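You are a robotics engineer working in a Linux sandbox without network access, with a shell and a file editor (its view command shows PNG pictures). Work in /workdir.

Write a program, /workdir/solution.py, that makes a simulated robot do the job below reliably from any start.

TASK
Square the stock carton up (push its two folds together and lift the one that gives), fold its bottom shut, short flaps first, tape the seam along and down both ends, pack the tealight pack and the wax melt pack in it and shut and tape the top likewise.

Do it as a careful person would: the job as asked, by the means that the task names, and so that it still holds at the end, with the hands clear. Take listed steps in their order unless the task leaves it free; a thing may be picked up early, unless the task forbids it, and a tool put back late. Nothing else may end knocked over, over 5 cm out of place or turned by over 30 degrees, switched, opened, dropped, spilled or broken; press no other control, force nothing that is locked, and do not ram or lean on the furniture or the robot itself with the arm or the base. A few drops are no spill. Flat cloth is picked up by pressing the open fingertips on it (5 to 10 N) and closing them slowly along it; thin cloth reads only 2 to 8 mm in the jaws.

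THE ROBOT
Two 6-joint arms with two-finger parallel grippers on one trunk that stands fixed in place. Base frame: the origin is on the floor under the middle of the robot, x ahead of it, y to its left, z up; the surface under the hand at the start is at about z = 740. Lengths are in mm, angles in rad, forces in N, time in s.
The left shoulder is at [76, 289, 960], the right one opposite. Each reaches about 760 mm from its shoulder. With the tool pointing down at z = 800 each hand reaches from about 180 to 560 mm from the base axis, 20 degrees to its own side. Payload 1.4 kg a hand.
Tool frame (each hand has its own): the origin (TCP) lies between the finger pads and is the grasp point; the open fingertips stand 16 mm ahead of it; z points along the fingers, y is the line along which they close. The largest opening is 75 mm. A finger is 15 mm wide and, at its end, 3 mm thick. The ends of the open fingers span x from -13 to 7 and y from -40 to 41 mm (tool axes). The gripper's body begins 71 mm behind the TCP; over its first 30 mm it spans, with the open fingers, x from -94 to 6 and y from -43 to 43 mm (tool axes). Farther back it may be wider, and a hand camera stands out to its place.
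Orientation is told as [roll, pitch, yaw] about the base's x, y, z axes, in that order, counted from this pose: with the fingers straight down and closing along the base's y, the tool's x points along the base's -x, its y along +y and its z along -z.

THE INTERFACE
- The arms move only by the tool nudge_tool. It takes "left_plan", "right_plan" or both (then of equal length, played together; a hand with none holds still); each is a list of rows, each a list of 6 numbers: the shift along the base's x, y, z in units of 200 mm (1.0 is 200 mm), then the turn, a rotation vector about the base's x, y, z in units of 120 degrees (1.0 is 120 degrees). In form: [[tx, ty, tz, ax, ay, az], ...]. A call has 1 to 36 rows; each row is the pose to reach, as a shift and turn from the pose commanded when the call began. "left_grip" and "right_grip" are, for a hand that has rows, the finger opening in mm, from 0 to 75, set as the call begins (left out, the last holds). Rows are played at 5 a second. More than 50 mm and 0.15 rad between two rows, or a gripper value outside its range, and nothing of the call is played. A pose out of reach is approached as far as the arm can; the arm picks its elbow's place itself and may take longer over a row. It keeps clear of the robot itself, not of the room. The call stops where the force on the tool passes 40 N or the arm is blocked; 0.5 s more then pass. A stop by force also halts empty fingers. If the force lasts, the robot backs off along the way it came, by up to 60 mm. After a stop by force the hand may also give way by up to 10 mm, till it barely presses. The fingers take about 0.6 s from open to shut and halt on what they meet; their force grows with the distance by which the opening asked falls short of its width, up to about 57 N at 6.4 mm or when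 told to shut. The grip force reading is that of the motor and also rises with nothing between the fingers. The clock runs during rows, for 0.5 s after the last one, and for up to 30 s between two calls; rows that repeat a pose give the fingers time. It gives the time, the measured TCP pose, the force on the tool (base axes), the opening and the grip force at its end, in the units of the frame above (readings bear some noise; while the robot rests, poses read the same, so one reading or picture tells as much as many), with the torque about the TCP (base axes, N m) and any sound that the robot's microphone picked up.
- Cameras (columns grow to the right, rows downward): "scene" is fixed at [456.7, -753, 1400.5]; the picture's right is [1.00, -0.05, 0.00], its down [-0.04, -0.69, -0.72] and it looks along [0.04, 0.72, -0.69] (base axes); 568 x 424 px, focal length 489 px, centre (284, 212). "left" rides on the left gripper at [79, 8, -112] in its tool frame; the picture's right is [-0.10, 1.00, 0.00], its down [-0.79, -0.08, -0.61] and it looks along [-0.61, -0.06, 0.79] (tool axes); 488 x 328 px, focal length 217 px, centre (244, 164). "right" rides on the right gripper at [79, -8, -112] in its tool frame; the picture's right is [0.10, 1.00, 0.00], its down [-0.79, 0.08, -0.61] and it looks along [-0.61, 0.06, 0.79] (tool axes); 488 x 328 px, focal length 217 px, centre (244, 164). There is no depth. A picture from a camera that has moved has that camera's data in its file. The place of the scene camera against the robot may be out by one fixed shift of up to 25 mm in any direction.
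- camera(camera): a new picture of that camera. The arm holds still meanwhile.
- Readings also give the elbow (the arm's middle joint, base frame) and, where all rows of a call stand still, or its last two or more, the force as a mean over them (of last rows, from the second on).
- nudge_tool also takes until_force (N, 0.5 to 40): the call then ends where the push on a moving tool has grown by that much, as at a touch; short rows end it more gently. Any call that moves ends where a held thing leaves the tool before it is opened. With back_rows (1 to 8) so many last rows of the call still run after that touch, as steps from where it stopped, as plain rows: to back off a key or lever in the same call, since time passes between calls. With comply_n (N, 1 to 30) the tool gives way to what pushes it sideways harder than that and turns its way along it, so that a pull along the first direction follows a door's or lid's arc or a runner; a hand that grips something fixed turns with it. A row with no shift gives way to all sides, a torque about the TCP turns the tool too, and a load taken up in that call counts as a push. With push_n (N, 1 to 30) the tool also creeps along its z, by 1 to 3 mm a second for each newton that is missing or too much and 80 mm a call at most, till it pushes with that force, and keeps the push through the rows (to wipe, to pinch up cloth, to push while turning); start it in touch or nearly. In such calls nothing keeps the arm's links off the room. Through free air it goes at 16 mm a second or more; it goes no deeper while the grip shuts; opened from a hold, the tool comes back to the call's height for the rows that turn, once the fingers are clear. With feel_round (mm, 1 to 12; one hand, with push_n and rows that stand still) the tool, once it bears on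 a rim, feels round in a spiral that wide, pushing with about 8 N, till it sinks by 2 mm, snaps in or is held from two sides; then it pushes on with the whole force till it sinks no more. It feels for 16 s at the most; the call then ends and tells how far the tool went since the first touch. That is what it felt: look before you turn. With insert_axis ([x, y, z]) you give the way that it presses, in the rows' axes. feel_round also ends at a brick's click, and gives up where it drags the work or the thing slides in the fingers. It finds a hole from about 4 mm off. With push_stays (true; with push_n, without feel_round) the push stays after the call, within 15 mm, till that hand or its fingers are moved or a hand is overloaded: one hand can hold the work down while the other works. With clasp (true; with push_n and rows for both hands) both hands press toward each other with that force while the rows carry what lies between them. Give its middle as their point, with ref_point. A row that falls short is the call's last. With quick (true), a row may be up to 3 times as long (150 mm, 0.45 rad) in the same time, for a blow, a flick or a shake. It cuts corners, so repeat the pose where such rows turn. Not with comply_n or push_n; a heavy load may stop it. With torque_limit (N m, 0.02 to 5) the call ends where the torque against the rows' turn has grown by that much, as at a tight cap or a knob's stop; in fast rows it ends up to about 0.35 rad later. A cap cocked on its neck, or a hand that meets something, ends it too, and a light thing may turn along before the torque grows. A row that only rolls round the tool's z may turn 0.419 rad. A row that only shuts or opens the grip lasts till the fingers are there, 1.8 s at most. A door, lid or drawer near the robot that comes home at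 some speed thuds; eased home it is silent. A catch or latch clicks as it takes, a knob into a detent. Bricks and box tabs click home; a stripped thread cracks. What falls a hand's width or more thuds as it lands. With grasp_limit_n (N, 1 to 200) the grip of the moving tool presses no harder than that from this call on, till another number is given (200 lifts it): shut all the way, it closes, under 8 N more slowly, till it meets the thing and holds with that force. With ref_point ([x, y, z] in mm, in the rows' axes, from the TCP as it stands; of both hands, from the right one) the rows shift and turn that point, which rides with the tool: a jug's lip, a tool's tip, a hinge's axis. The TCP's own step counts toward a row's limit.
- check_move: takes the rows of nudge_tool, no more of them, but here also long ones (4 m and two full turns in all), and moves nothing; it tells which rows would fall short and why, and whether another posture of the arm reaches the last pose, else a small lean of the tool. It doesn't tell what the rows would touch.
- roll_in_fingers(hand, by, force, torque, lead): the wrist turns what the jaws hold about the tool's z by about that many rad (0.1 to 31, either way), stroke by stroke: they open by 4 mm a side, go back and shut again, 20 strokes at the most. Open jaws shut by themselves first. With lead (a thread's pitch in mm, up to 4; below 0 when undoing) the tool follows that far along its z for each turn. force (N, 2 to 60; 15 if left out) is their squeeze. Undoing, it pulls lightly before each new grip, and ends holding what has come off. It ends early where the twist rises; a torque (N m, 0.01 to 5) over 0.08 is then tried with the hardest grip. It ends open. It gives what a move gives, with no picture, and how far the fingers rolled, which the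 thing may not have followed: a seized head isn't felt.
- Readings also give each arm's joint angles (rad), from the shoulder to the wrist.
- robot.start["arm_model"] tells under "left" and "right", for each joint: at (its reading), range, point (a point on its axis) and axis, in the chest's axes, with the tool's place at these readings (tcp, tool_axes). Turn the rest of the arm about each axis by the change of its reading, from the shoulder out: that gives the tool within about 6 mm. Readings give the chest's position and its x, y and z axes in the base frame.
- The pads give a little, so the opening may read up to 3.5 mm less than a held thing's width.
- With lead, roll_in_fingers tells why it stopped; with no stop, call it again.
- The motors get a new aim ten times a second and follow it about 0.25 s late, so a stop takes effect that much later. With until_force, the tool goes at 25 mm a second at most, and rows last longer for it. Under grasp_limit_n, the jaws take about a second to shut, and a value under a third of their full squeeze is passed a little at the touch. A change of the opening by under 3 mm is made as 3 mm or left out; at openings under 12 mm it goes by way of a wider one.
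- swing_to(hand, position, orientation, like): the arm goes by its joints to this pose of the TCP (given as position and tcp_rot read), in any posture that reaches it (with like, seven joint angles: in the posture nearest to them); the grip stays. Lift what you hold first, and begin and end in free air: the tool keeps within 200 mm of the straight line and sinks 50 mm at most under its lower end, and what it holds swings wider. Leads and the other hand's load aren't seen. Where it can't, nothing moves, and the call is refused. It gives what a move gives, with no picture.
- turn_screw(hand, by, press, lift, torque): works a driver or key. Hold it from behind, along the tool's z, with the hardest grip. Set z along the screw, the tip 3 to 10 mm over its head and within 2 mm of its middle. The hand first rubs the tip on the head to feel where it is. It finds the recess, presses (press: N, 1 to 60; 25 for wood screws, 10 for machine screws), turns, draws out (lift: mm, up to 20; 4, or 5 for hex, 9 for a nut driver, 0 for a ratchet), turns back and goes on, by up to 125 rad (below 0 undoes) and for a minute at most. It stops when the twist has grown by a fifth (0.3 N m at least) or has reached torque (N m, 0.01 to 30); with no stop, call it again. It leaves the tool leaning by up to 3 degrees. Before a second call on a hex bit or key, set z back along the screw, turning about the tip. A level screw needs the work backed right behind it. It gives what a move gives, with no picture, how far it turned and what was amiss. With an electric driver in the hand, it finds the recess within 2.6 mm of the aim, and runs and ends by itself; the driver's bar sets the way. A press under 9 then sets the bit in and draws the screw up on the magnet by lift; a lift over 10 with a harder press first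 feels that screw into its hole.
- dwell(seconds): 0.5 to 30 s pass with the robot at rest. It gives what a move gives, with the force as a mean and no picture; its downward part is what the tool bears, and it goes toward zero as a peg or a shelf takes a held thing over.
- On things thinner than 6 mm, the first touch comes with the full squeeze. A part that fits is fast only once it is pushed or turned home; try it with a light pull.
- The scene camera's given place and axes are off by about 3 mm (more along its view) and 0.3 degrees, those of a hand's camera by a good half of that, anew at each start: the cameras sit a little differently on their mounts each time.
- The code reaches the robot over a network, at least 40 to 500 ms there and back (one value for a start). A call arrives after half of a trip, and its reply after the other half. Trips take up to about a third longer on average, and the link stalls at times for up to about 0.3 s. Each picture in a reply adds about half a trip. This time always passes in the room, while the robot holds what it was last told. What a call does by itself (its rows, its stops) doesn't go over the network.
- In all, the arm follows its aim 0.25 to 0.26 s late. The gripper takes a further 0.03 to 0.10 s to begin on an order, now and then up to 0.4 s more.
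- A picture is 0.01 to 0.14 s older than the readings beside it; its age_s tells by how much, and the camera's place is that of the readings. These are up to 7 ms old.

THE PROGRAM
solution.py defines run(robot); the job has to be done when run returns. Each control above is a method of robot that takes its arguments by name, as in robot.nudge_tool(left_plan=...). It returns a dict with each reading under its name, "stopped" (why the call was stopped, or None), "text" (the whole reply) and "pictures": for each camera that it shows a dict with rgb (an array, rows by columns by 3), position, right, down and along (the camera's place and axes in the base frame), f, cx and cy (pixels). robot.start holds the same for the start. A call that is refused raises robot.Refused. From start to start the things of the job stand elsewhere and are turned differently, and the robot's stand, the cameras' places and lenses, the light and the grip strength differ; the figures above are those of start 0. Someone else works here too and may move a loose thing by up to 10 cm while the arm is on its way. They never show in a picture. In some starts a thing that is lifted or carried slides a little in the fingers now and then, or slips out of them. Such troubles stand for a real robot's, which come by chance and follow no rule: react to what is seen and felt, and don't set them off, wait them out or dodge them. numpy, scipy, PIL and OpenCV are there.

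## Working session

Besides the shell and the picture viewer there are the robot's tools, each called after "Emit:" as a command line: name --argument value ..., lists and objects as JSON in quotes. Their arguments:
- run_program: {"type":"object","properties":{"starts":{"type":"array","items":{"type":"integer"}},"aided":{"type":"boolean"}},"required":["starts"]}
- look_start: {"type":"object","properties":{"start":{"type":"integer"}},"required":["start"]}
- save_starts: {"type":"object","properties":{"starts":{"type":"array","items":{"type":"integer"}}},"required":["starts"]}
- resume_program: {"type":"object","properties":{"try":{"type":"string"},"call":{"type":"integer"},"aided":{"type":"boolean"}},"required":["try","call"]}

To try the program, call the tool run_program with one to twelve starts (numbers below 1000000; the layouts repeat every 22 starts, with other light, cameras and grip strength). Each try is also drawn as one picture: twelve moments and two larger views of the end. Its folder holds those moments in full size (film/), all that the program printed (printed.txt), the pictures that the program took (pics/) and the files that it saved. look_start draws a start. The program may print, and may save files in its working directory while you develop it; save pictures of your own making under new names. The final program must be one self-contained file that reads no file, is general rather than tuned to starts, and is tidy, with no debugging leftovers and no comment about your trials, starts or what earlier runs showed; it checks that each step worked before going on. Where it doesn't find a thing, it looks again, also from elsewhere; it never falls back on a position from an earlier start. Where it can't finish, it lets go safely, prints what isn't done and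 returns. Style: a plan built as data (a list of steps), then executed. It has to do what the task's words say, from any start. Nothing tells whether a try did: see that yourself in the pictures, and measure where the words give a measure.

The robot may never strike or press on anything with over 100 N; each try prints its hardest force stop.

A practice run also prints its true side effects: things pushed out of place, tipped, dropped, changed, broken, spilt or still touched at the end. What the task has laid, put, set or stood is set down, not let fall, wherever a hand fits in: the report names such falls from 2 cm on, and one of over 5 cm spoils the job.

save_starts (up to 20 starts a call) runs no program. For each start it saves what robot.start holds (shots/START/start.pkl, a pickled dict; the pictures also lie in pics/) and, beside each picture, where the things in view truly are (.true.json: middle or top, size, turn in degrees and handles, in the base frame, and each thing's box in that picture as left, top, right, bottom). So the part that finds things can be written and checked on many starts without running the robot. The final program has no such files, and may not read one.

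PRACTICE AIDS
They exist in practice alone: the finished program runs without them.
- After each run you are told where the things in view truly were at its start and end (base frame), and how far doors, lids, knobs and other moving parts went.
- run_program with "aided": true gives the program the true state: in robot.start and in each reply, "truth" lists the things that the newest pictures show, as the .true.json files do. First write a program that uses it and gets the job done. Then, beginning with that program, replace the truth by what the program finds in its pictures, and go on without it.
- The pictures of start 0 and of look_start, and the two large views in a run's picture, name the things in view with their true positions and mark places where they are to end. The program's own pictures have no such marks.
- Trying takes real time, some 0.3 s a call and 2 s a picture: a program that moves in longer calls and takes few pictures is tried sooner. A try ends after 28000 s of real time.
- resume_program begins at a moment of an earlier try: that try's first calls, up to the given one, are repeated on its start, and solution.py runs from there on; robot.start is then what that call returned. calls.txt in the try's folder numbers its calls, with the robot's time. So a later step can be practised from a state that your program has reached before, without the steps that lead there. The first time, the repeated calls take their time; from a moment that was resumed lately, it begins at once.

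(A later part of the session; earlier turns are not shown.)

View /workdir/v/a.png

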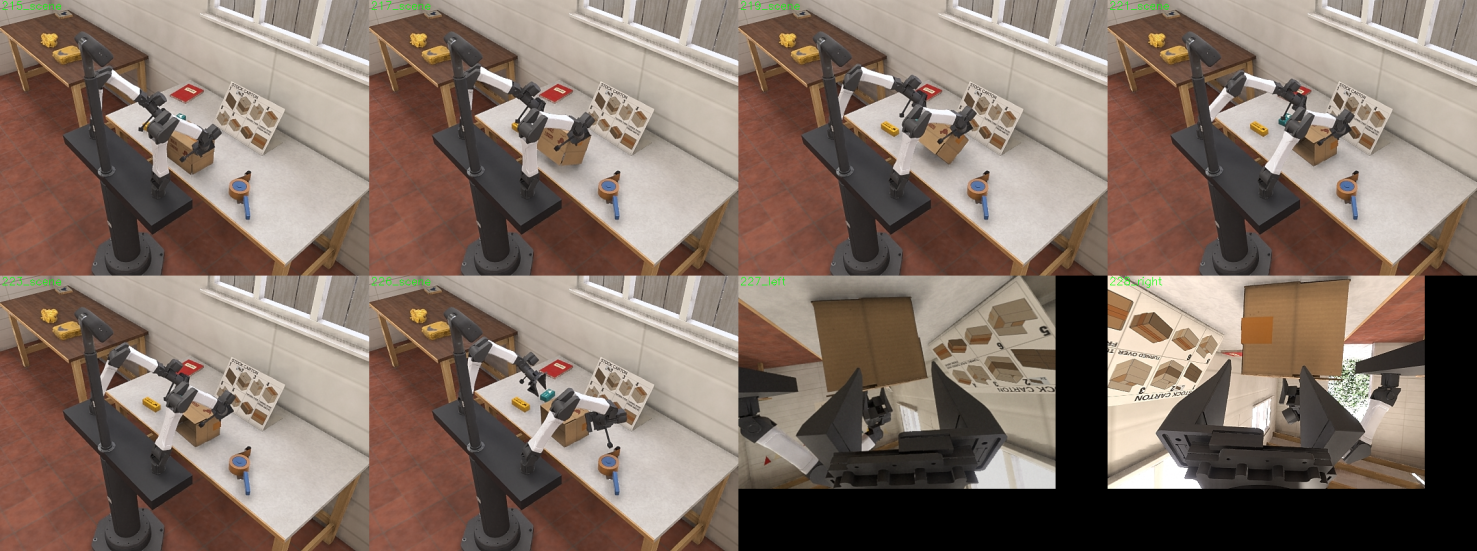

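```bash
cd /workdir && ls && cat mk.sh && cat kin.py
```

```text
an.py
bot.py
clasp.py
coll.py
crop.py
dry.py
e1.py
e2.py
e3.py
e4.py
e5.py
fold.py
fr.py
gun.py
kin.py
last.sh
lib0.py
mk.sh
mont.py
pics
runs
sh.py
shots
solution.py
sq.py
srch.py
srch2.py
srch3.py
srch4.py
start0
t1.py
tab.py
tape.py
v
#!/bin/bash
cat kin.py bot.py "$@" > solution.py
import numpy as np
from scipy.spatial.transform import Rotation as Rot
DOWN=np.diag([-1.,1.,-1.])
X,Y,Z=np.eye(3)
def V(*a): return np.array(a,float)
def unit(v): v=np.asarray(v,float); return v/np.linalg.norm(v)
def rpy2R(r): return Rot.from_euler('xyz',r).as_matrix()@DOWN
def R2rpy(R): return Rot.from_matrix(R@DOWN.T).as_euler('xyz')
def rot(axis,deg): return Rot.from_rotvec(unit(axis)*np.radians(deg)).as_matrix()
def tool(z,x=None,y=None):
    z=unit(z)
    if x is not None:
        x=unit(x-z*(z@x)); y=np.cross(z,x)
    else:
        y=unit(y-z*(z@y)); x=np.cross(y,z)
    return np.column_stack([x,y,z])
BASE={'left':V(60,300,960),'right':V(60,-300,960)}
SGN={'left':-1,'right':1}
LIM=np.array([[-2.583,3.019],[-1.536,2.059],[0.035,3.054],[-1.536,1.536],[0.035,3.107],[-2.059,2.059]])
L1,L2,OFF,L3,L4,CR=264.,252.2,0.2403,73.9,166.4,44.2
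def rz(a): c,s=np.cos(a),np.sin(a); return np.array([[c,-s,0],[s,c,0],[0,0,1]])
def ry(a): c,s=np.cos(a),np.sin(a); return np.array([[c,0,s],[0,1,0],[-s,0,c]])
def rx(a): c,s=np.cos(a),np.sin(a); return np.array([[1,0,0],[0,c,-s],[0,s,c]])
def fk(h,q,full=False):
    g=SGN[h]
    A=rz(g*q[0]); S=BASE[h]+A@V(20,0,0)
    E=S+A@ry(q[1])@V(0,0,L1)
    P=E+A@ry(q[1]+q[2]-OFF)@V(0,0,L2)
    B=A@ry(q[1]+q[2]+q[3]); W=P+B@V(0,0,L3)
    C=B@rx(g*(q[4]-np.pi/2))
    R=C@rz(g*q[5])
    p=W+R@V(CR,0,L4)
    if full: return p,R,[BASE[h],S,E,P,W,W],[g*Z,A[:,1],A[:,1],A[:,1],g*B[:,0],g*C[:,2]]
    return p,R
def ik(h,p,R):
    g=SGN[h]; W=p-R@V(CR,0,L4)-BASE[h]
    a=np.arctan2(W[1],W[0]); Rl=rz(-a)@R; z=Rl[:,2]
    yaw=np.arcsin(np.clip(-z[1],-1,1)); pit=np.arctan2(z[0],z[2])
    if pit<-1: pit+=2*np.pi
    M=(ry(pit)@rx(yaw)).T@Rl; roll=np.arctan2(M[1,0],M[0,0])
    r=np.hypot(W[0],W[1])-20-L3*np.sin(pit); zz=W[2]-L3*np.cos(pit)
    d=np.hypot(r,zz); c=(d*d-L1*L1-L2*L2)/(2*L1*L2)
    e=np.arccos(np.clip(c,-1,1))
    q2=np.arctan2(r,zz)-np.arctan2(L2*np.sin(e),L1+L2*np.cos(e)); q4=e+OFF
    q=V(g*a,q2,q4,pit-q2-q4,np.pi/2+g*yaw,g*roll)
    m=min((q-LIM[:,0]).min(),(LIM[:,1]-q).min(),(L1+L2-d)/100)
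    return q,m
def q6(j): return np.delete(np.array(j,float),2)
KJ=V(80,80,80,10,10,10)
def jac(h,q):
    p,R,P,A=fk(h,q,True)
    return np.array([np.r_[np.cross(a,p-o)/1000,a] for o,a in zip(P,A)]).T
def loaded(h,pose,F,T=(0,0,0)):
    q,_=ik(h,*pose)
    return fk(h,q+jac(h,q).T@np.r_[F,T]/KJ)
```

```bash
cd /workdir && cat bot.py && cat sq.py
```

```text
import pickle, time, re
HANDS=('left','right')
def rotvec(R): return Rot.from_matrix(R).as_rotvec()
def fromvec(w): return Rot.from_rotvec(w).as_matrix()
def between(a,b,t): return a[0]+(b[0]-a[0])*t, fromvec(rotvec(b[1]@a[1].T)*t)@a[1]
_out=open('out.txt','w')
def print(*a): _out.write(' '.join(str(x) for x in a)+'\n'); _out.flush()
np.set_printoptions(precision=1,suppress=True,linewidth=200)
def I(v): return '('+','.join('%.0f'%x for x in v)+')'
class Bot:
    def __init__(s,robot,resume=None):
        s.mem={}; s.track=[]
        s.r=robot; s.last=robot.start; s.log=[]; s.T={}; s.moved=HANDS
        if 'left_position' not in s.last: s.last=robot.dwell(seconds=0.5)
        s.cmd={h:s.pose(h) for h in HANDS}; s.note(robot.start); s.hist={}
        s.sent=dict(s.cmd); s.slip={h:np.zeros(6) for h in HANDS}
        if resume:
            try:
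                H=pickle.load(open(f'/workdir/runs/{resume}/hist.pkl','rb')); t=max(k for k in H if k<=s.last['time_s']+0.55); print('resume',t,s.last['time_s']); s.cmd=H[t][0]; s.mem=H[t][1]; s.sent=dict(s.cmd)
                if len(H[t])>2: s.sent,s.slip=H[t][2:]
            except Exception as e: print('no hist',e)
    def keep(s): s.hist[s.last['time_s']]=(dict(s.cmd),dict(s.mem),dict(s.sent),dict(s.slip))
    def ff(s,h,a,c):
        q,m=ik(h,*c)
        if m<0.03: return c
        s.slip[h]=np.clip(s.slip[h]+(q-ik(h,*a)[0])/0.012,-1,1)
        p,R,P,A=fk(h,q,True); g=np.array([np.cross(x,p-90*R[:,2]-o)[2] for o,x in zip(P,A)])/1000
        return fk(h,q+(s.slip[h]*(V(4.7,1,7.9,6.4,8.1,6.8)+V(0,30,12.6,46,7,0)*abs(g))+V(0,-1.3,12.4,-13.5,0,0)*g)/1000)
    def note(s,r):
        s.fresh=[t['name'].replace('stock carton ','') for t in r.get('truth') or []]
        for t in r.get('truth') or []: s.T[t['name'].replace('stock carton ','')]=t
    def pose(s,h): return V(*s.last[h+'_position']),rpy2R(s.last[h+'_tcp_rot'])
    def q(s,h): return q6(s.last[h+'_joint angles'])
    def force(s,h): return V(*s.last[h+'_force'])
    def show(s,tag=''):
        o=f"[{tag}] t={s.last['time_s']}"
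        for h in HANDS: 
            if h in s.moved: o+=f" | {h[0].upper()} {I(s.pose(h)[0])} e{I(s.pose(h)[0]-s.cmd[h][0])} F{I(s.force(h))} w{s.last[h+'_grip_width']:.0f}"
        print(o)
        for l in s.last['text'].split('\n'):
            if not re.match(r'(left_|right_|time_s|chest|left joints|right joints|stops so far|stopped in)',l): print('     >',l[:300])
    def go(s,left=None,right=None,step=30,astep=0.11,grip={},hold=0,tag=None,**kw):
        tg={h:(v if isinstance(v,list) else [v]) for h,v in(('left',left),('right',right)) if v is not None}
        s.moved=list(tg)
        m=max(len(v) for v in tg.values())
        tg={h:[s.cmd[h]]+[(V(*p),R) for p,R in v]+[(V(*v[-1][0]),v[-1][1])]*(m-len(v)) for h,v in tg.items()}
        rows={h:[] for h in tg}
        for i in range(m):
            n=1
            for h,v in tg.items():
                n=max(n,int(np.ceil(np.linalg.norm(v[i+1][0]-v[i][0])/step)),int(np.ceil(np.linalg.norm(rotvec(v[i+1][1]@v[i][1].T))/astep)))
            for h,v in tg.items(): rows[h]+=[between(v[i],v[i+1],k/n) for k in range(1,n+1)]
        for h in rows: rows[h]+=[rows[h][-1]]*hold
        for h in rows:
            bad=[(k,np.round(ik(h,*p)[0],2)) for k,p in enumerate(rows[h]) if ik(h,*p)[1]<0]
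            if bad: print('  !! out of reach',tag,h,len(bad),'of',len(rows[h]),bad[0][0],[float(x) for x in bad[0][1]],[float(x) for x in bad[-1][1]])
        N=len(next(iter(rows.values())))
        for k in range(0,N,36):
            a=dict(kw)
            for h in rows:
                p0,R0=s.sent[h]; out=[s.ff(h,u,v) for u,v in zip([s.cmd[h]]+rows[h][k:k+36],rows[h][k:k+36])]; s.sent[h]=out[-1]
                a[h+'_plan']=[[float(x) for x in np.r_[(p-p0)/200,rotvec(R@R0.T)/np.radians(120)]] for p,R in out]
                if h in grip and k==0: a[h+'_grip']=grip[h]
                s.cmd[h]=rows[h][k:k+36][-1]
            s.last=s.r.nudge_tool(**a); s.note(s.last)
            for h in rows: s.track.append((h,[ik(h,*p)[0] for p in rows[h][k:k+36]],s.q(h),s.force(h),tag))
            if 'out of reach' in s.last['text']:
                s.show('REACH'); s.save(); raise RuntimeError('reach')
            if s.last['stopped']:
                s.show('stopped '+str(s.last['stopped']))
                for h in rows: s.cmd[h]=s.sent[h]=s.pose(h)
                s.keep(); return False
            s.keep()
        if tag is not None: s.show(tag)
        return True
    def settle(s,tag=None,n=2,tol=2.5,**tg):
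        for k in range(n):
            e={h:(p-s.pose(h)[0],R@s.pose(h)[1].T) for h,(p,R) in tg.items()}
            if max(np.linalg.norm(d) for d,_ in e.values())<tol: break
            s.go(**{h:(s.cmd[h][0]+d,T@s.cmd[h][1]) for h,(d,T) in e.items()},hold=1)
        if tag: print(' settled',tag,{h:I(s.pose(h)[0]-p) for h,(p,R) in tg.items()})
    def arc(s,h,*poses,n=8):
        qs=[ik(h,*p)[0] for p in (s.cmd[h],)+poses]
        return [fk(h,a+(c-a)*k/n) for a,c in zip(qs,qs[1:]) for k in range(1,n+1)]
    def shift(s,h,d,**kw): return s.go(**{h:(s.cmd[h][0]+d,s.cmd[h][1])},**kw)
    def grip(s,hold=3,**g):
        kw={k:g.pop(k) for k in list(g) if k not in HANDS}
        return s.go(**{h:s.cmd[h] for h in g},grip=g,hold=hold,**kw)
    def look(s,*cams,tag=''):
        for c in cams:
            r=s.r.camera(camera=c); s.note(r)
            s.log.append(dict(cam=c,tag=tag,cmd=dict(s.cmd),pic=r['pictures'][c],truth=r.get('truth'),state={k:v for k,v in s.last.items() if k not in('pictures','truth','text')}))
        return s.log[-1]['pic']
    def save(s): pickle.dump(s.track,open('track.pkl','wb')); pickle.dump(s.hist,open('hist.pkl','wb')); pickle.dump(s.log,open('log.pkl','wb'))
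    def angles(s,only=''):
        c=s.T.get('stock carton',{})
        print(f'   ',c.get('centre'),c.get('yaw'),c.get('tilt'),' '.join(f"{''.join(w[0] for w in n.replace(' flap','').split())}={t['now']:g}" for n,t in sorted(s.T.items()) if 'now' in t and n in s.fresh and only in n))
    def flat(s):
        T=s.T; bw=V(*T['back wall']['centre']); v=unit(V(*T['back top flap']['centre'])-V(*T['back bottom flap']['centre'])); u=np.cross(v,Z)
        o=bw-160*u; o[2]=740; return o,u,v
    def tip(s,h): p,R=s.pose(h); return p+16*R[:,2]
def sind(a): return np.sin(np.radians(a))
def cosd(a): return np.cos(np.radians(a))
def at(tip,R,off=(0,0,16)): return tip-R@V(*off),R
def box(b,cams=('scene','left','right')):
    """true tube frame: centre, [u,v,w], alpha"""
    T={}
    for c in cams:
        b.look(c); T.update({n:b.T[n] for n in b.fresh})
    al=[T[n]['now'] for n in('left wall','right wall') if n in T]+[180-T[n]['now'] for n in('back wall',) if n in T]
    a=al[0] if al else 90; e=V(cosd(a),0,sind(a)); n=V(-sind(a),0,cosd(a))
    W={'front':(V(0,0,0),Z,51),'left':(V(-110,0,1.75)+80*e+1.75*n,-n,47),'right':(V(110,0,1.75)+80*e-1.75*n,n,47),'back':(160*e+3.5*Z,-Z,51)}
    P=[];Q=[]
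    for k,(c,inw,h) in W.items():
        nm='stock carton' if k=='front' else k+' wall'
        if nm in T: P.append(c);Q.append(T[nm]['centre'])
        for s,f in((1,'top'),(-1,'bottom')):
            t=T.get(f'{k} {f} flap')
            if t: P.append(c+s*Y*(h+40*cosd(t['now'])+1.75*sind(t['now']))+inw*(40*sind(t['now'])+1.75*(1-cosd(t['now'])))); Q.append(t['centre'])
    P=np.array(P)-(80*e+1.75*Z);Q=np.array(Q,float); R=Rot.align_vectors(Q-Q.mean(0),P-P.mean(0))[0].as_matrix(); c=Q.mean(0)-R@P.mean(0)
    print('  box',I(c),'u',I(100*R[:,0]),'v',I(100*R[:,1]),'a',a,'n',len(P),'err %.1f'%np.abs(P@R.T+c-Q).max(),' '.join(f"{''.join(w[0] for w in n.split()[:2])}={t['now']:.0f}" for n,t in sorted(T.items()) if 'flap' in n and abs(t['now'])>3))
    return c,R,a
def lean(h,p,out=0,side=0):
    """tool pointing down, leaning away from the arm's base"""
    r=unit((p-BASE[h])*V(1,1,0)); return tool(-Z+np.tan(np.radians(out))*r+np.tan(np.radians(side))*SGN[h]*Y,x=-r)
def drag(b,goal=V(465,-130,740)):
    for k in range(5):
        c,R,a=box(b); c[2]=740; u=R[:,0]; turn=(-90-np.degrees(np.arctan2(u[1],u[0]))+180)%360-180
        if k==4 or abs(turn)<4 and np.linalg.norm(c-goal)<20: return c-79*u,u,R[:,1]
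        t=np.clip(turn,-50,50); d=rot(Z,-t/2)@Y*100
        def P(h,s,z,F=0):
            p=c+(goal-c)*s-SGN[h]*(rot(Z,t*s)@d)+z*Z
            return loaded(h,at(p,lean(h,p,25)),-F*Z)
        b.go(**{h:b.arc(h,P(h,0,70)) for h in HANDS},grip={'left':0,'right':0})
        b.go(**{h:P(h,0,9,5) for h in HANDS},tag='press',step=15,hold=1)
        b.go(**{h:[P(h,s,9,5) for s in np.linspace(0.2,1.05,5)] for h in HANDS},tag='drag',step=15,hold=1)
        b.go(**{h:[P(h,1,25),P(h,1,150)] for h in HANDS})
def square(b,o,u,v):
    RL=tool(1.1*u+0.1*v-Z,x=-v)
    def RR(phi): return tool(-np.tan(np.radians(phi))*u+0.4*v-Z,x=-v)
    pl=o-110*u; pr=o+270*u
    b.go(left=b.arc('left',at(pl-25*u+100*Z,RL)),right=b.arc('right',at(pr+20*u+100*Z,RR(0))),grip={'left':0,'right':0})
    b.go(left=at(pl-15*u-2*Z,RL),right=at(pr+18*u-2*Z,RR(0)),step=15)
    def fold(a): return pl+(222+160*cosd(a))*u+160*sind(a)*Z
    def P(a,F):
        B=fold(a); d=unit(B-pl); phi=np.interp(a,[0,45,90,135],[0,-18,-18,0])
        return loaded('left',at(pl,RL),F*(d@u)*u-2*Z),loaded('right',at(B-4*Z,RR(phi)),-F*d)
    def push(*aF,see=False):
        L,R=zip(*[P(*x) for x in aF]); b.go(left=list(L),right=list(R),tag=str(aF[-1]),step=10,hold=1)
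        print('    D %.0f'%np.linalg.norm(b.tip('right')-b.tip('left')))
        if see: box(b,['scene'])
    push((0,5),(0,12))
    push((6,18),(12,27))
    push((25,16),(40,11))
    push((60,8),(80,7),(100,7))
    push((115,8),(128,9),(138,10))
    b.go(right=b.cmd['right'],hold=4)
    L,R=zip(*[P(*x) for x in((120,4),(100,0))])
    b.go(left=[L[0],at(pl-30*u+10*Z,RL),at(pl-70*u+40*Z,RL),at(pl-70*u+120*Z,RL)],right=list(R)+[at(fold(80)+25*u+5*Z,RR(0)),at(fold(80)+70*u-40*v+10*Z,RR(10))],step=15,tag='away')
def pinch_roll(b,c,n,h1,goal,yaw=0,depth=18):
    """tube lying with open flaps toward the robot -> flaps up"""
    f=np.cross(n,Z); turn=yaw+np.degrees(np.arctan2(n[0],n[1]))
    def P(h,th,rel,dz=0,back=0,W=0):
        s=th/90; T=rot(Z,s*turn)@rot(n,th)
        R=tool(f*cosd(rel)-Z*sind(rel),x=-Z)
        m=c+(goal-c)*s; m[2]=740+83.5*cosd(th)+h1*sind(th)+dz
        p=m+T@(-SGN[h]*111.75*n-(127-depth+back)*f-5*Z)
        return loaded(h,(p,T@R),W*Z)
    def both(*a,**k): return {h:P(h,*a,**k) for h in HANDS}
    b.go(**{h:b.arc(h,P(h,0,50,130,45),P(h,0,30,15,45)) for h in HANDS},grip={'left':50,'right':50},tag='before')
    b.go(**both(0,24),tag='in',step=12,hold=1)
    b.grip(left=0,right=0,tag='pinch',grasp_limit_n=200)
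    b.go(**{h:[P(h,0,24,20,W=1)]+[P(h,t,24,25,W=1) for t in (10,20,30,40,48)] for h in HANDS},tag='half',step=15,hold=1); box(b,['scene'])
    for h in HANDS:
        b.grip(**{h:0},grasp_limit_n=4,tag='light')
        b.go(**{h:P(h,48,-25,25,W=1)},tag='back',astep=0.08,hold=1)
        b.grip(**{h:0},grasp_limit_n=200,tag='firm'); box(b,['scene'])
    b.go(**{h:[P(h,t,-25,25,W=1) for t in (60,70,80,90)] for h in HANDS},tag='full',step=15,hold=1); box(b,['scene'])
    b.go(**both(90,-25,-5),tag='set',step=8,hold=1); box(b,['scene'])
    b.grip(left=40,right=40)
    b.go(**both(90,-40,0,60),tag='clear')
```

```bash
cd /workdir && cat fold.py gun.py tape.py clasp.py e4.py e2.py
```

```text
def frame(c,R):
    """level frame of a standing carton: n along the seam (to the left), f away from the robot"""
    n=unit(R[:,0]*V(1,1,0)); n*=np.sign(n[1]); return c,n,np.cross(n,Z)
def leaning(h,n,side,out):
    f=np.cross(n,Z); return rot(f,SGN[h]*side)@tool(f*sind(out)-Z*cosd(out),x=-f)
def short_pose(h,K,a,side,out=20,F=0,r=62,gap=0,w=0,df=0):
    c,n,f=K; s=-SGN[h]; d=cosd(a)*Z-s*sind(a)*n; m=s*cosd(a)*n+sind(a)*Z
    R=leaning(h,n,side,out); y=np.sign(R[:,1]@n)*s
    return loaded(h,at(c+s*110*n+47*Z+df*f+r*d+(3.5+gap)*m,R,(0,y*w/2,16)),-F*m)
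def fold_short(b,K):
    c,n,f=K; L,Rr='left','right'
    def stop(h,gap): return short_pose(h,K,0,50,25,r=-20,gap=gap)
    b.grip(left=40); p,R=b.cmd[L]
    b.go(left=[(p+55*Z-25*f,R),short_pose(L,K,0,25,25,r=105,gap=50)])
    b.go(left=[stop(L,40),stop(L,6)],grip={L:0},tag='stop')
    p,R=b.cmd[Rr]; H=c-110*n+47*Z; p=p+15*Z
    b.go(right=[(H+rot(f,-a)@(p-H),rot(f,-a)@R) for a in (0,15,30,44)],astep=0.1,tag='bend'); box(b,['scene'])
    def P(h,a,F=0,gap=0,w=75,r=None,side=None):
        A=[20,45,70,90,120,160]
        return short_pose(h,K,a,side or np.interp(a,A,[35,28,22,20,18,10]),22,F,r or np.interp(a,A,[66,63,58,55,55,48]),gap,-w,-10)
    def crease(h,a0):
        for A in (np.linspace(a0,55,5),(70,85,100,115)):
            b.go(**{h:[P(h,a,np.interp(a-a0,[0,20],[1,5.5])) for a in A]},step=12,tag='fold',hold=1); box(b,['scene'])
        b.go(**{h:P(h,130,3,w=55)},grip={h:55},hold=1,step=8); b.go(**{h:P(h,150,2,w=35)},grip={h:35},hold=1,step=8,tag='35'); box(b,['scene'])
        b.go(**{h:P(h,165,1,w=20)},grip={h:20},hold=2,step=8,tag='20'); box(b,['scene'])
    def leave(h):
        b.go(**{h:P(h,125)},grip={h:75},step=10); b.go(**{h:[P(h,90),P(h,60,gap=15),P(h,0,r=100,gap=20)]},tag='off'); box(b,['scene'])
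    b.grip(right=40); b.go(right=[P(Rr,40,r=120,side=-20),P(Rr,10,r=110,gap=20)]); b.go(right=P(Rr,15,gap=15),grip={Rr:75},hold=1); box(b,['scene'])
    crease(Rr,18)
    b.go(left=[stop(L,40),P(L,0,gap=20)],grip={L:75},tag='swap')
    crease(L,0)
    leave(Rr); leave(L)
def long_pose(h,K,a,F=0,r=62,gap=0,out=15):
    c,n,f=K; s=SGN[h]; d=cosd(a)*Z-s*sind(a)*f; m=s*cosd(a)*f+sind(a)*Z
    R=leaning(h,n,40,{'left':30,'right':out}[h])
    return loaded(h,at(c+s*80*f+51*Z-15*n+r*d+(3.5+gap)*m,R),-F*m)
def fold_long(b,K):
    def P(*a,**k): return {h:long_pose(h,K,*a,**k) for h in HANDS}
    b.go(**{h:b.arc(h,long_pose(h,K,0,r=108,gap=22,out=28)) for h in HANDS},grip={'left':0,'right':0},tag='above')
    b.go(**P(0,gap=22,r=66,out=22),tag='beside')
    for A in ((0,15,30,45),(60,75,90)):
        b.go(**{h:[long_pose(h,K,a,np.interp(a,[0,20,75,90],[1,6,7,10]),r=np.interp(a,[45,90],[64,52])) for a in A] for h in HANDS},step=12,tag='long',hold=1); box(b,['scene'])
    b.go(**{h:[long_pose(h,K,70,r=50,gap=10),long_pose(h,K,45,r=70,gap=35)] for h in HANDS},tag='up'); box(b,['scene'])
def press_pose(K,along,z,F=0):
    c,n,f=K; R=tool(-Z*cosd(45)-n*sind(45),x=n)
    return loaded('left',at(c+along*n+(55+z)*Z,R),-F*Z)
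def hold_down(b,K,along=70):
    b.go(left=b.arc('left',press_pose(K,along,95)),grip={'left':75})
    b.go(left=[press_pose(K,along,45),press_pose(K,along,20,8)],step=15)
    b.go(left=press_pose(K,along,0,18),grip={'left':45},step=8,hold=2,tag='held'); box(b,['scene'])
def gun_frame(b):
    t=b.T['blue tape gun']; return V(*t['centre']),rot(Z,t['yaw'])
def gun_grip(G,rev,beta=0,at=V(-55,-17,-7)):
    c,R=G; x,y,z=R.T
    return c+R@at,tool(sind(beta)*x-cosd(beta)*z,x=rev*x)
def up(p,d): return p[0]+d*Z,p[1]
READY=(V(420,-500,769),rot(Z,50))
def gun_move(b,A,B,beta=20):
    a=gun_grip(A,-1,beta); c=gun_grip(B,-1,beta)
    b.go(right=b.arc('right',up(a,90)),grip={'right':60}); b.go(right=a,tag='at gun',step=20,hold=1)
    b.grip(right=0,tag='shut'); b.go(right=up(a,40),tag='lift',hold=2); 
    b.go(right=[up(c,40),c],tag='set',hold=1); b.grip(right=60); b.go(right=up(c,80))
def hand_for(roller,t,lam,G):
    x=-cosd(lam)*Z-sind(lam)*t; y=-t*cosd(lam)+Z*sind(lam); R=np.column_stack([x,y,np.cross(x,y)])
    return gun_grip((roller-R@V(141.5,-50.5,0),R),1,*G)
def gun_loaded(b,roller,t,lam,G,F=V(0,0,0)):
    p,R=hand_for(roller,t,lam,G); W=3.9*Z; com=p+70*R[:,0]
    return loaded('right',(p,R),W+F,(np.cross(com-p,W)+np.cross(roller-p,F))/1000)
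def roller_at(b,G):
    p,R=b.pose('right'); p0,R0=gun_grip((V(0,0,0),np.eye(3)),1,*G); Rg=R@R0.T
    return p+Rg@(V(141.5,-50.5,0)-p0),Rg
class Roller:
    """steers the gun's roller along the carton"""
    def __init__(s,b,K,G): s.b,s.K,s.G=b,K,G; s.o=K[0]+55*Z; s.A=np.column_stack([K[1],K[2],Z]); s.off=V(0,0,0)
    def now(s):
        r,Rg=roller_at(s.b,s.G); x=Rg[:,0]; return s.A.T@(r-s.o),np.degrees(np.arctan2(-x@s.K[1],-x[2]))
    def go(s,*pts,free=(0,1,0),step=10):
        """pts: (along,z,lean,F along,F up)"""
        b=s.b; n=s.K[1]
        b.go(right=[gun_loaded(b,s.o+s.A@(V(a,0,z)+s.off),n,lam,s.G,s.A@V(Fa,0,Fz)) for a,z,lam,Fa,Fz in pts],step=step,astep=0.08)
        x,l=s.now(); a,z,lam=pts[-1][:3]; s.off+=0.8*np.clip(V(a,0,z)-x,-12,12)*free
        heard=' '.join(re.findall(r'heard: (.*)',b.last['text']))
        print(f'  to {pts[-1]} at',I(x),'%.0f'%l,'off',I(s.off),'F',I(s.A.T@b.force('right')),heard)
        return x
def axes(yaw): n=rot(Z,yaw)@Y; return n,np.cross(n,Z)
def yaw_of(n): return np.degrees(np.arctan2(-n[0],n[1]))
def clasp_pose(h,m,yaw,F=0,gap=0,out=None,W=0,side=32):
    """m: point between the two tips"""
    n,f=axes(yaw)
    if out is None: out=22+(0.65 if h=='right' else -0.5)*yaw
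    return loaded(h,at(m-SGN[h]*(115.5+gap)*n,leaning(h,n,side,out)@rz(np.radians(0.4*yaw*(h=='left')))),SGN[h]*F*n+W*Z)
def turn(b,K,goal,yaw):
    c,n,f=K; y0=yaw_of(n); g=V(*goal,c[2])
    def P(h,s,F=0,gap=0,dz=0): return clasp_pose(h,c+(g-c)*s+(10+dz)*Z,y0+(yaw-y0)*s,F,gap)
    b.go(**{h:b.arc(h,P(h,0,gap=50,dz=110)) for h in HANDS},grip={'left':0,'right':0})
    b.go(**{h:[P(h,0,gap=20),P(h,0,gap=5)] for h in HANDS},tag='near')
    b.go(**{h:P(h,0,9) for h in HANDS},tag='clasp',step=10)
    b.go(**{h:[P(h,s,9) for s in np.linspace(0.125,1.06,8)] for h in HANDS},tag='turn',step=12,astep=0.07,hold=1)
    b.go(**{h:[P(h,1),P(h,1,gap=20)] for h in HANDS},step=12,tag='let go')
    b.go(**{h:clasp_pose(h,g+100*Z-60*axes(yaw)[1],yaw,gap=50,out=35+(0.6 if h=='right' else -0.5)*yaw) for h in HANDS})
def side_pose(K,along,z,F=0,side=55):
    c,n,f=K; d=-n*cosd(54)-f*sind(54); R=tool(d*sind(62)-Z*cosd(62),x=-Z)@rz(-1.48)
    return loaded('left',at(c+along*n+side*f+(55+z)*Z,R),-F*(Z+0.1*f))
def take_gun(b,G):
    a=gun_grip(READY,1,*G)
    b.go(right=b.arc('right',up(a,110)),grip={'right':60}); b.go(right=a,step=20,hold=1); b.settle('gun',right=a)
    b.grip(right=0,tag='shut'); b.go(right=up(a,90),tag='lift')
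def tape(b,K,G):
    T=Roller(b,K,G); c,n,f=K; A=(1,1,1); S=(1,1,0); U=(0,1,1)
    def lam(al): return int(np.interp(al,[-100,100],[0,49]))
    b.go(right=b.arc('right',gun_loaded(b,c+55*Z-190*n+70*Z,n,-5,G),n=14))
    T.go((-95,45,-5,0,0),free=A,step=25); T.go((-95,25,-5,0,0),free=A); b.look('left','scene')
    x=T.go((-95,12,-5,0,-1.8),free=S); T.o=T.o+(x[2]-12)*Z; b.look('left')
    T.go((-95,25,-5,0,0),(-145,25,-5,0,0),(-145,-52,-8,0,0),free=A,step=20)
    x=T.go((-125.5,-52,-8,0,0),(-125.5,-52,-8,5.5,0),free=U); T.o=T.o+(x[0]+124)*n
    for z in (-30,-8): T.go((-125.5,z,-8,5.5,0),free=U)
    T.go((-125.5,-5,-8,1,0),(-123,8,-8,0.5,0),(-116,14,-5,0,0),(-108,13,-3,0,0),free=S)
    T.go((-106,12,0,0,-7),free=S)
    for al in (-80,-50,-15): T.go((al,12,lam(al),0,-7),free=S)
    tape2(b,K,G,T)
def tape2(b,K,G,T):
    c,n,f=K; A=(1,1,1); S=(1,1,0); U=(0,1,1)
    def lam(al): return int(np.interp(al,[-100,100],[0,49]))
    def see(): print('     tip',I(T.A.T@(b.tip('left')-T.o)),'F',I(T.A.T@b.force('left')),'w',b.last['right_grip_width'],[t['centre'] for k,t in b.T.items() if 'gun' in k])
    see(); b.go(left=[press_pose(K,70,0,3),press_pose(K,75,30)],step=15); see()
    b.go(left=[side_pose(K,60,50,side=80),side_pose(K,25,25)],grip={'left':0},tag='aside'); see()
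    b.go(left=side_pose(K,25,0,3),step=10,hold=1); see()
    b.go(left=side_pose(K,25,0,18),step=10,tag='side'); see()
    for al in (25,65,85,102): T.go((al,12,lam(al),0,-7),free=S); see()
    T.go((104,12,49,0,-1),(116,14,49,0,0),(126,8,49,0,0),(128,-4,49,0,0),free=U); see()
    T.go((125.5,-8,49,-5,0),free=U); see()
    for z in (-30,-52): T.go((125.5,z,49,-5,0),free=U); see()
    for l in (40,31,22): T.go((125.5,-52,l,-4,0),free=U)
    T.go((150,-52,22,0,0)); T.go((175,-20,22,0,0),(175,30,22,0,0)); box(b,['scene','left'])
def put_gun(b,G):
    a=gun_grip(READY,1,*G)
    b.go(right=b.arc('right',up(b.cmd['right'],50),gun_loaded(b,V(560,-230,1010),unit(V(-1,2,0)),-5,G),loaded('right',up(a,130),3.9*Z),n=8),tag='back')
    b.go(right=[up(a,25),up(a,-2)],step=15,hold=1,tag='down'); b.grip(right=60); b.go(right=up(a,110))
def roll2(b,K,goal=(420,-100),final=515):
    c,n,f=K; y0=yaw_of(n); m0=c-58*f+10*Z; m1=V(goal[0]-58,goal[1],m0[2])
    def P(h,s,F=0,gap=0,dz=0): return clasp_pose(h,m0+(m1-m0)*s+dz*Z,y0*(1-s),F,gap)
    b.go(**{h:b.arc(h,clasp_pose(h,m0+100*Z-20*f,y0,gap=50,out=30+(0.5 if h=='right' else -0.5)*y0)) for h in HANDS},grip={'left':0,'right':0})
    b.go(**{h:[P(h,0,gap=20),P(h,0,gap=5)] for h in HANDS},tag='near')
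    b.go(**{h:P(h,0,9) for h in HANDS},tag='clasp',step=10)
    b.go(**{h:[P(h,s,9) for s in np.linspace(0.125,1,8)] for h in HANDS},tag='turn',step=12,astep=0.07,hold=1); box(b,['scene'])
    def Q(h,th,F=9,gap=0,dx=0,dz=0):
        e=V(goal[0]+83.5-np.interp(th,[0,35],[0,40])+dx,goal[1],740+dz); m=e+rot(Y,th)@V(-141.5,0,141)
        return clasp_pose(h,m,0,F,gap,out=np.interp(th,[0,90],[25,35]),W=0.5)
    for A in ((10,20,30),(40,50,60),(70,80,90)):
        b.go(**{h:[Q(h,a) for a in A] for h in HANDS},step=12,hold=1,tag=str(A[-1])); box(b,['scene'])
    dx=final-(goal[0]+83.5-40+131)
    b.go(**{h:Q(h,90,dx=dx,dz=-2) for h in HANDS},step=12,hold=1,tag='pull'); box(b,['scene'])
    b.go(**{h:[Q(h,90,0,0,dx),Q(h,90,0,25,dx),Q(h,90,0,50,dx-60,80)] for h in HANDS},step=15,tag='free')
def run(robot):
    b=Bot(robot,'046_start9'); G=(0,V(-55,-17,-7))
    K=frame(*box(b)[:2]); b.save()
    roll2(b,K)
    b.go(**{h:b.arc(h,(V(480,-100-SGN[h]*230,900),tool(V(0.3,SGN[h],-0.8),x=-Z))) for h in HANDS},grip={'left':75,'right':75})
    box(b); b.save()
def run(robot):
    b=Bot(robot)
    o,u,v=drag(b,V(520,-120,740))
    square(b,o,u,v)
    c,R,a=box(b)
    if a<30: c=V(515,-50,824)
    pinch_roll(b,c,-R[:,0],131,V(450,-80,0)); box(b)
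    b.save()
```

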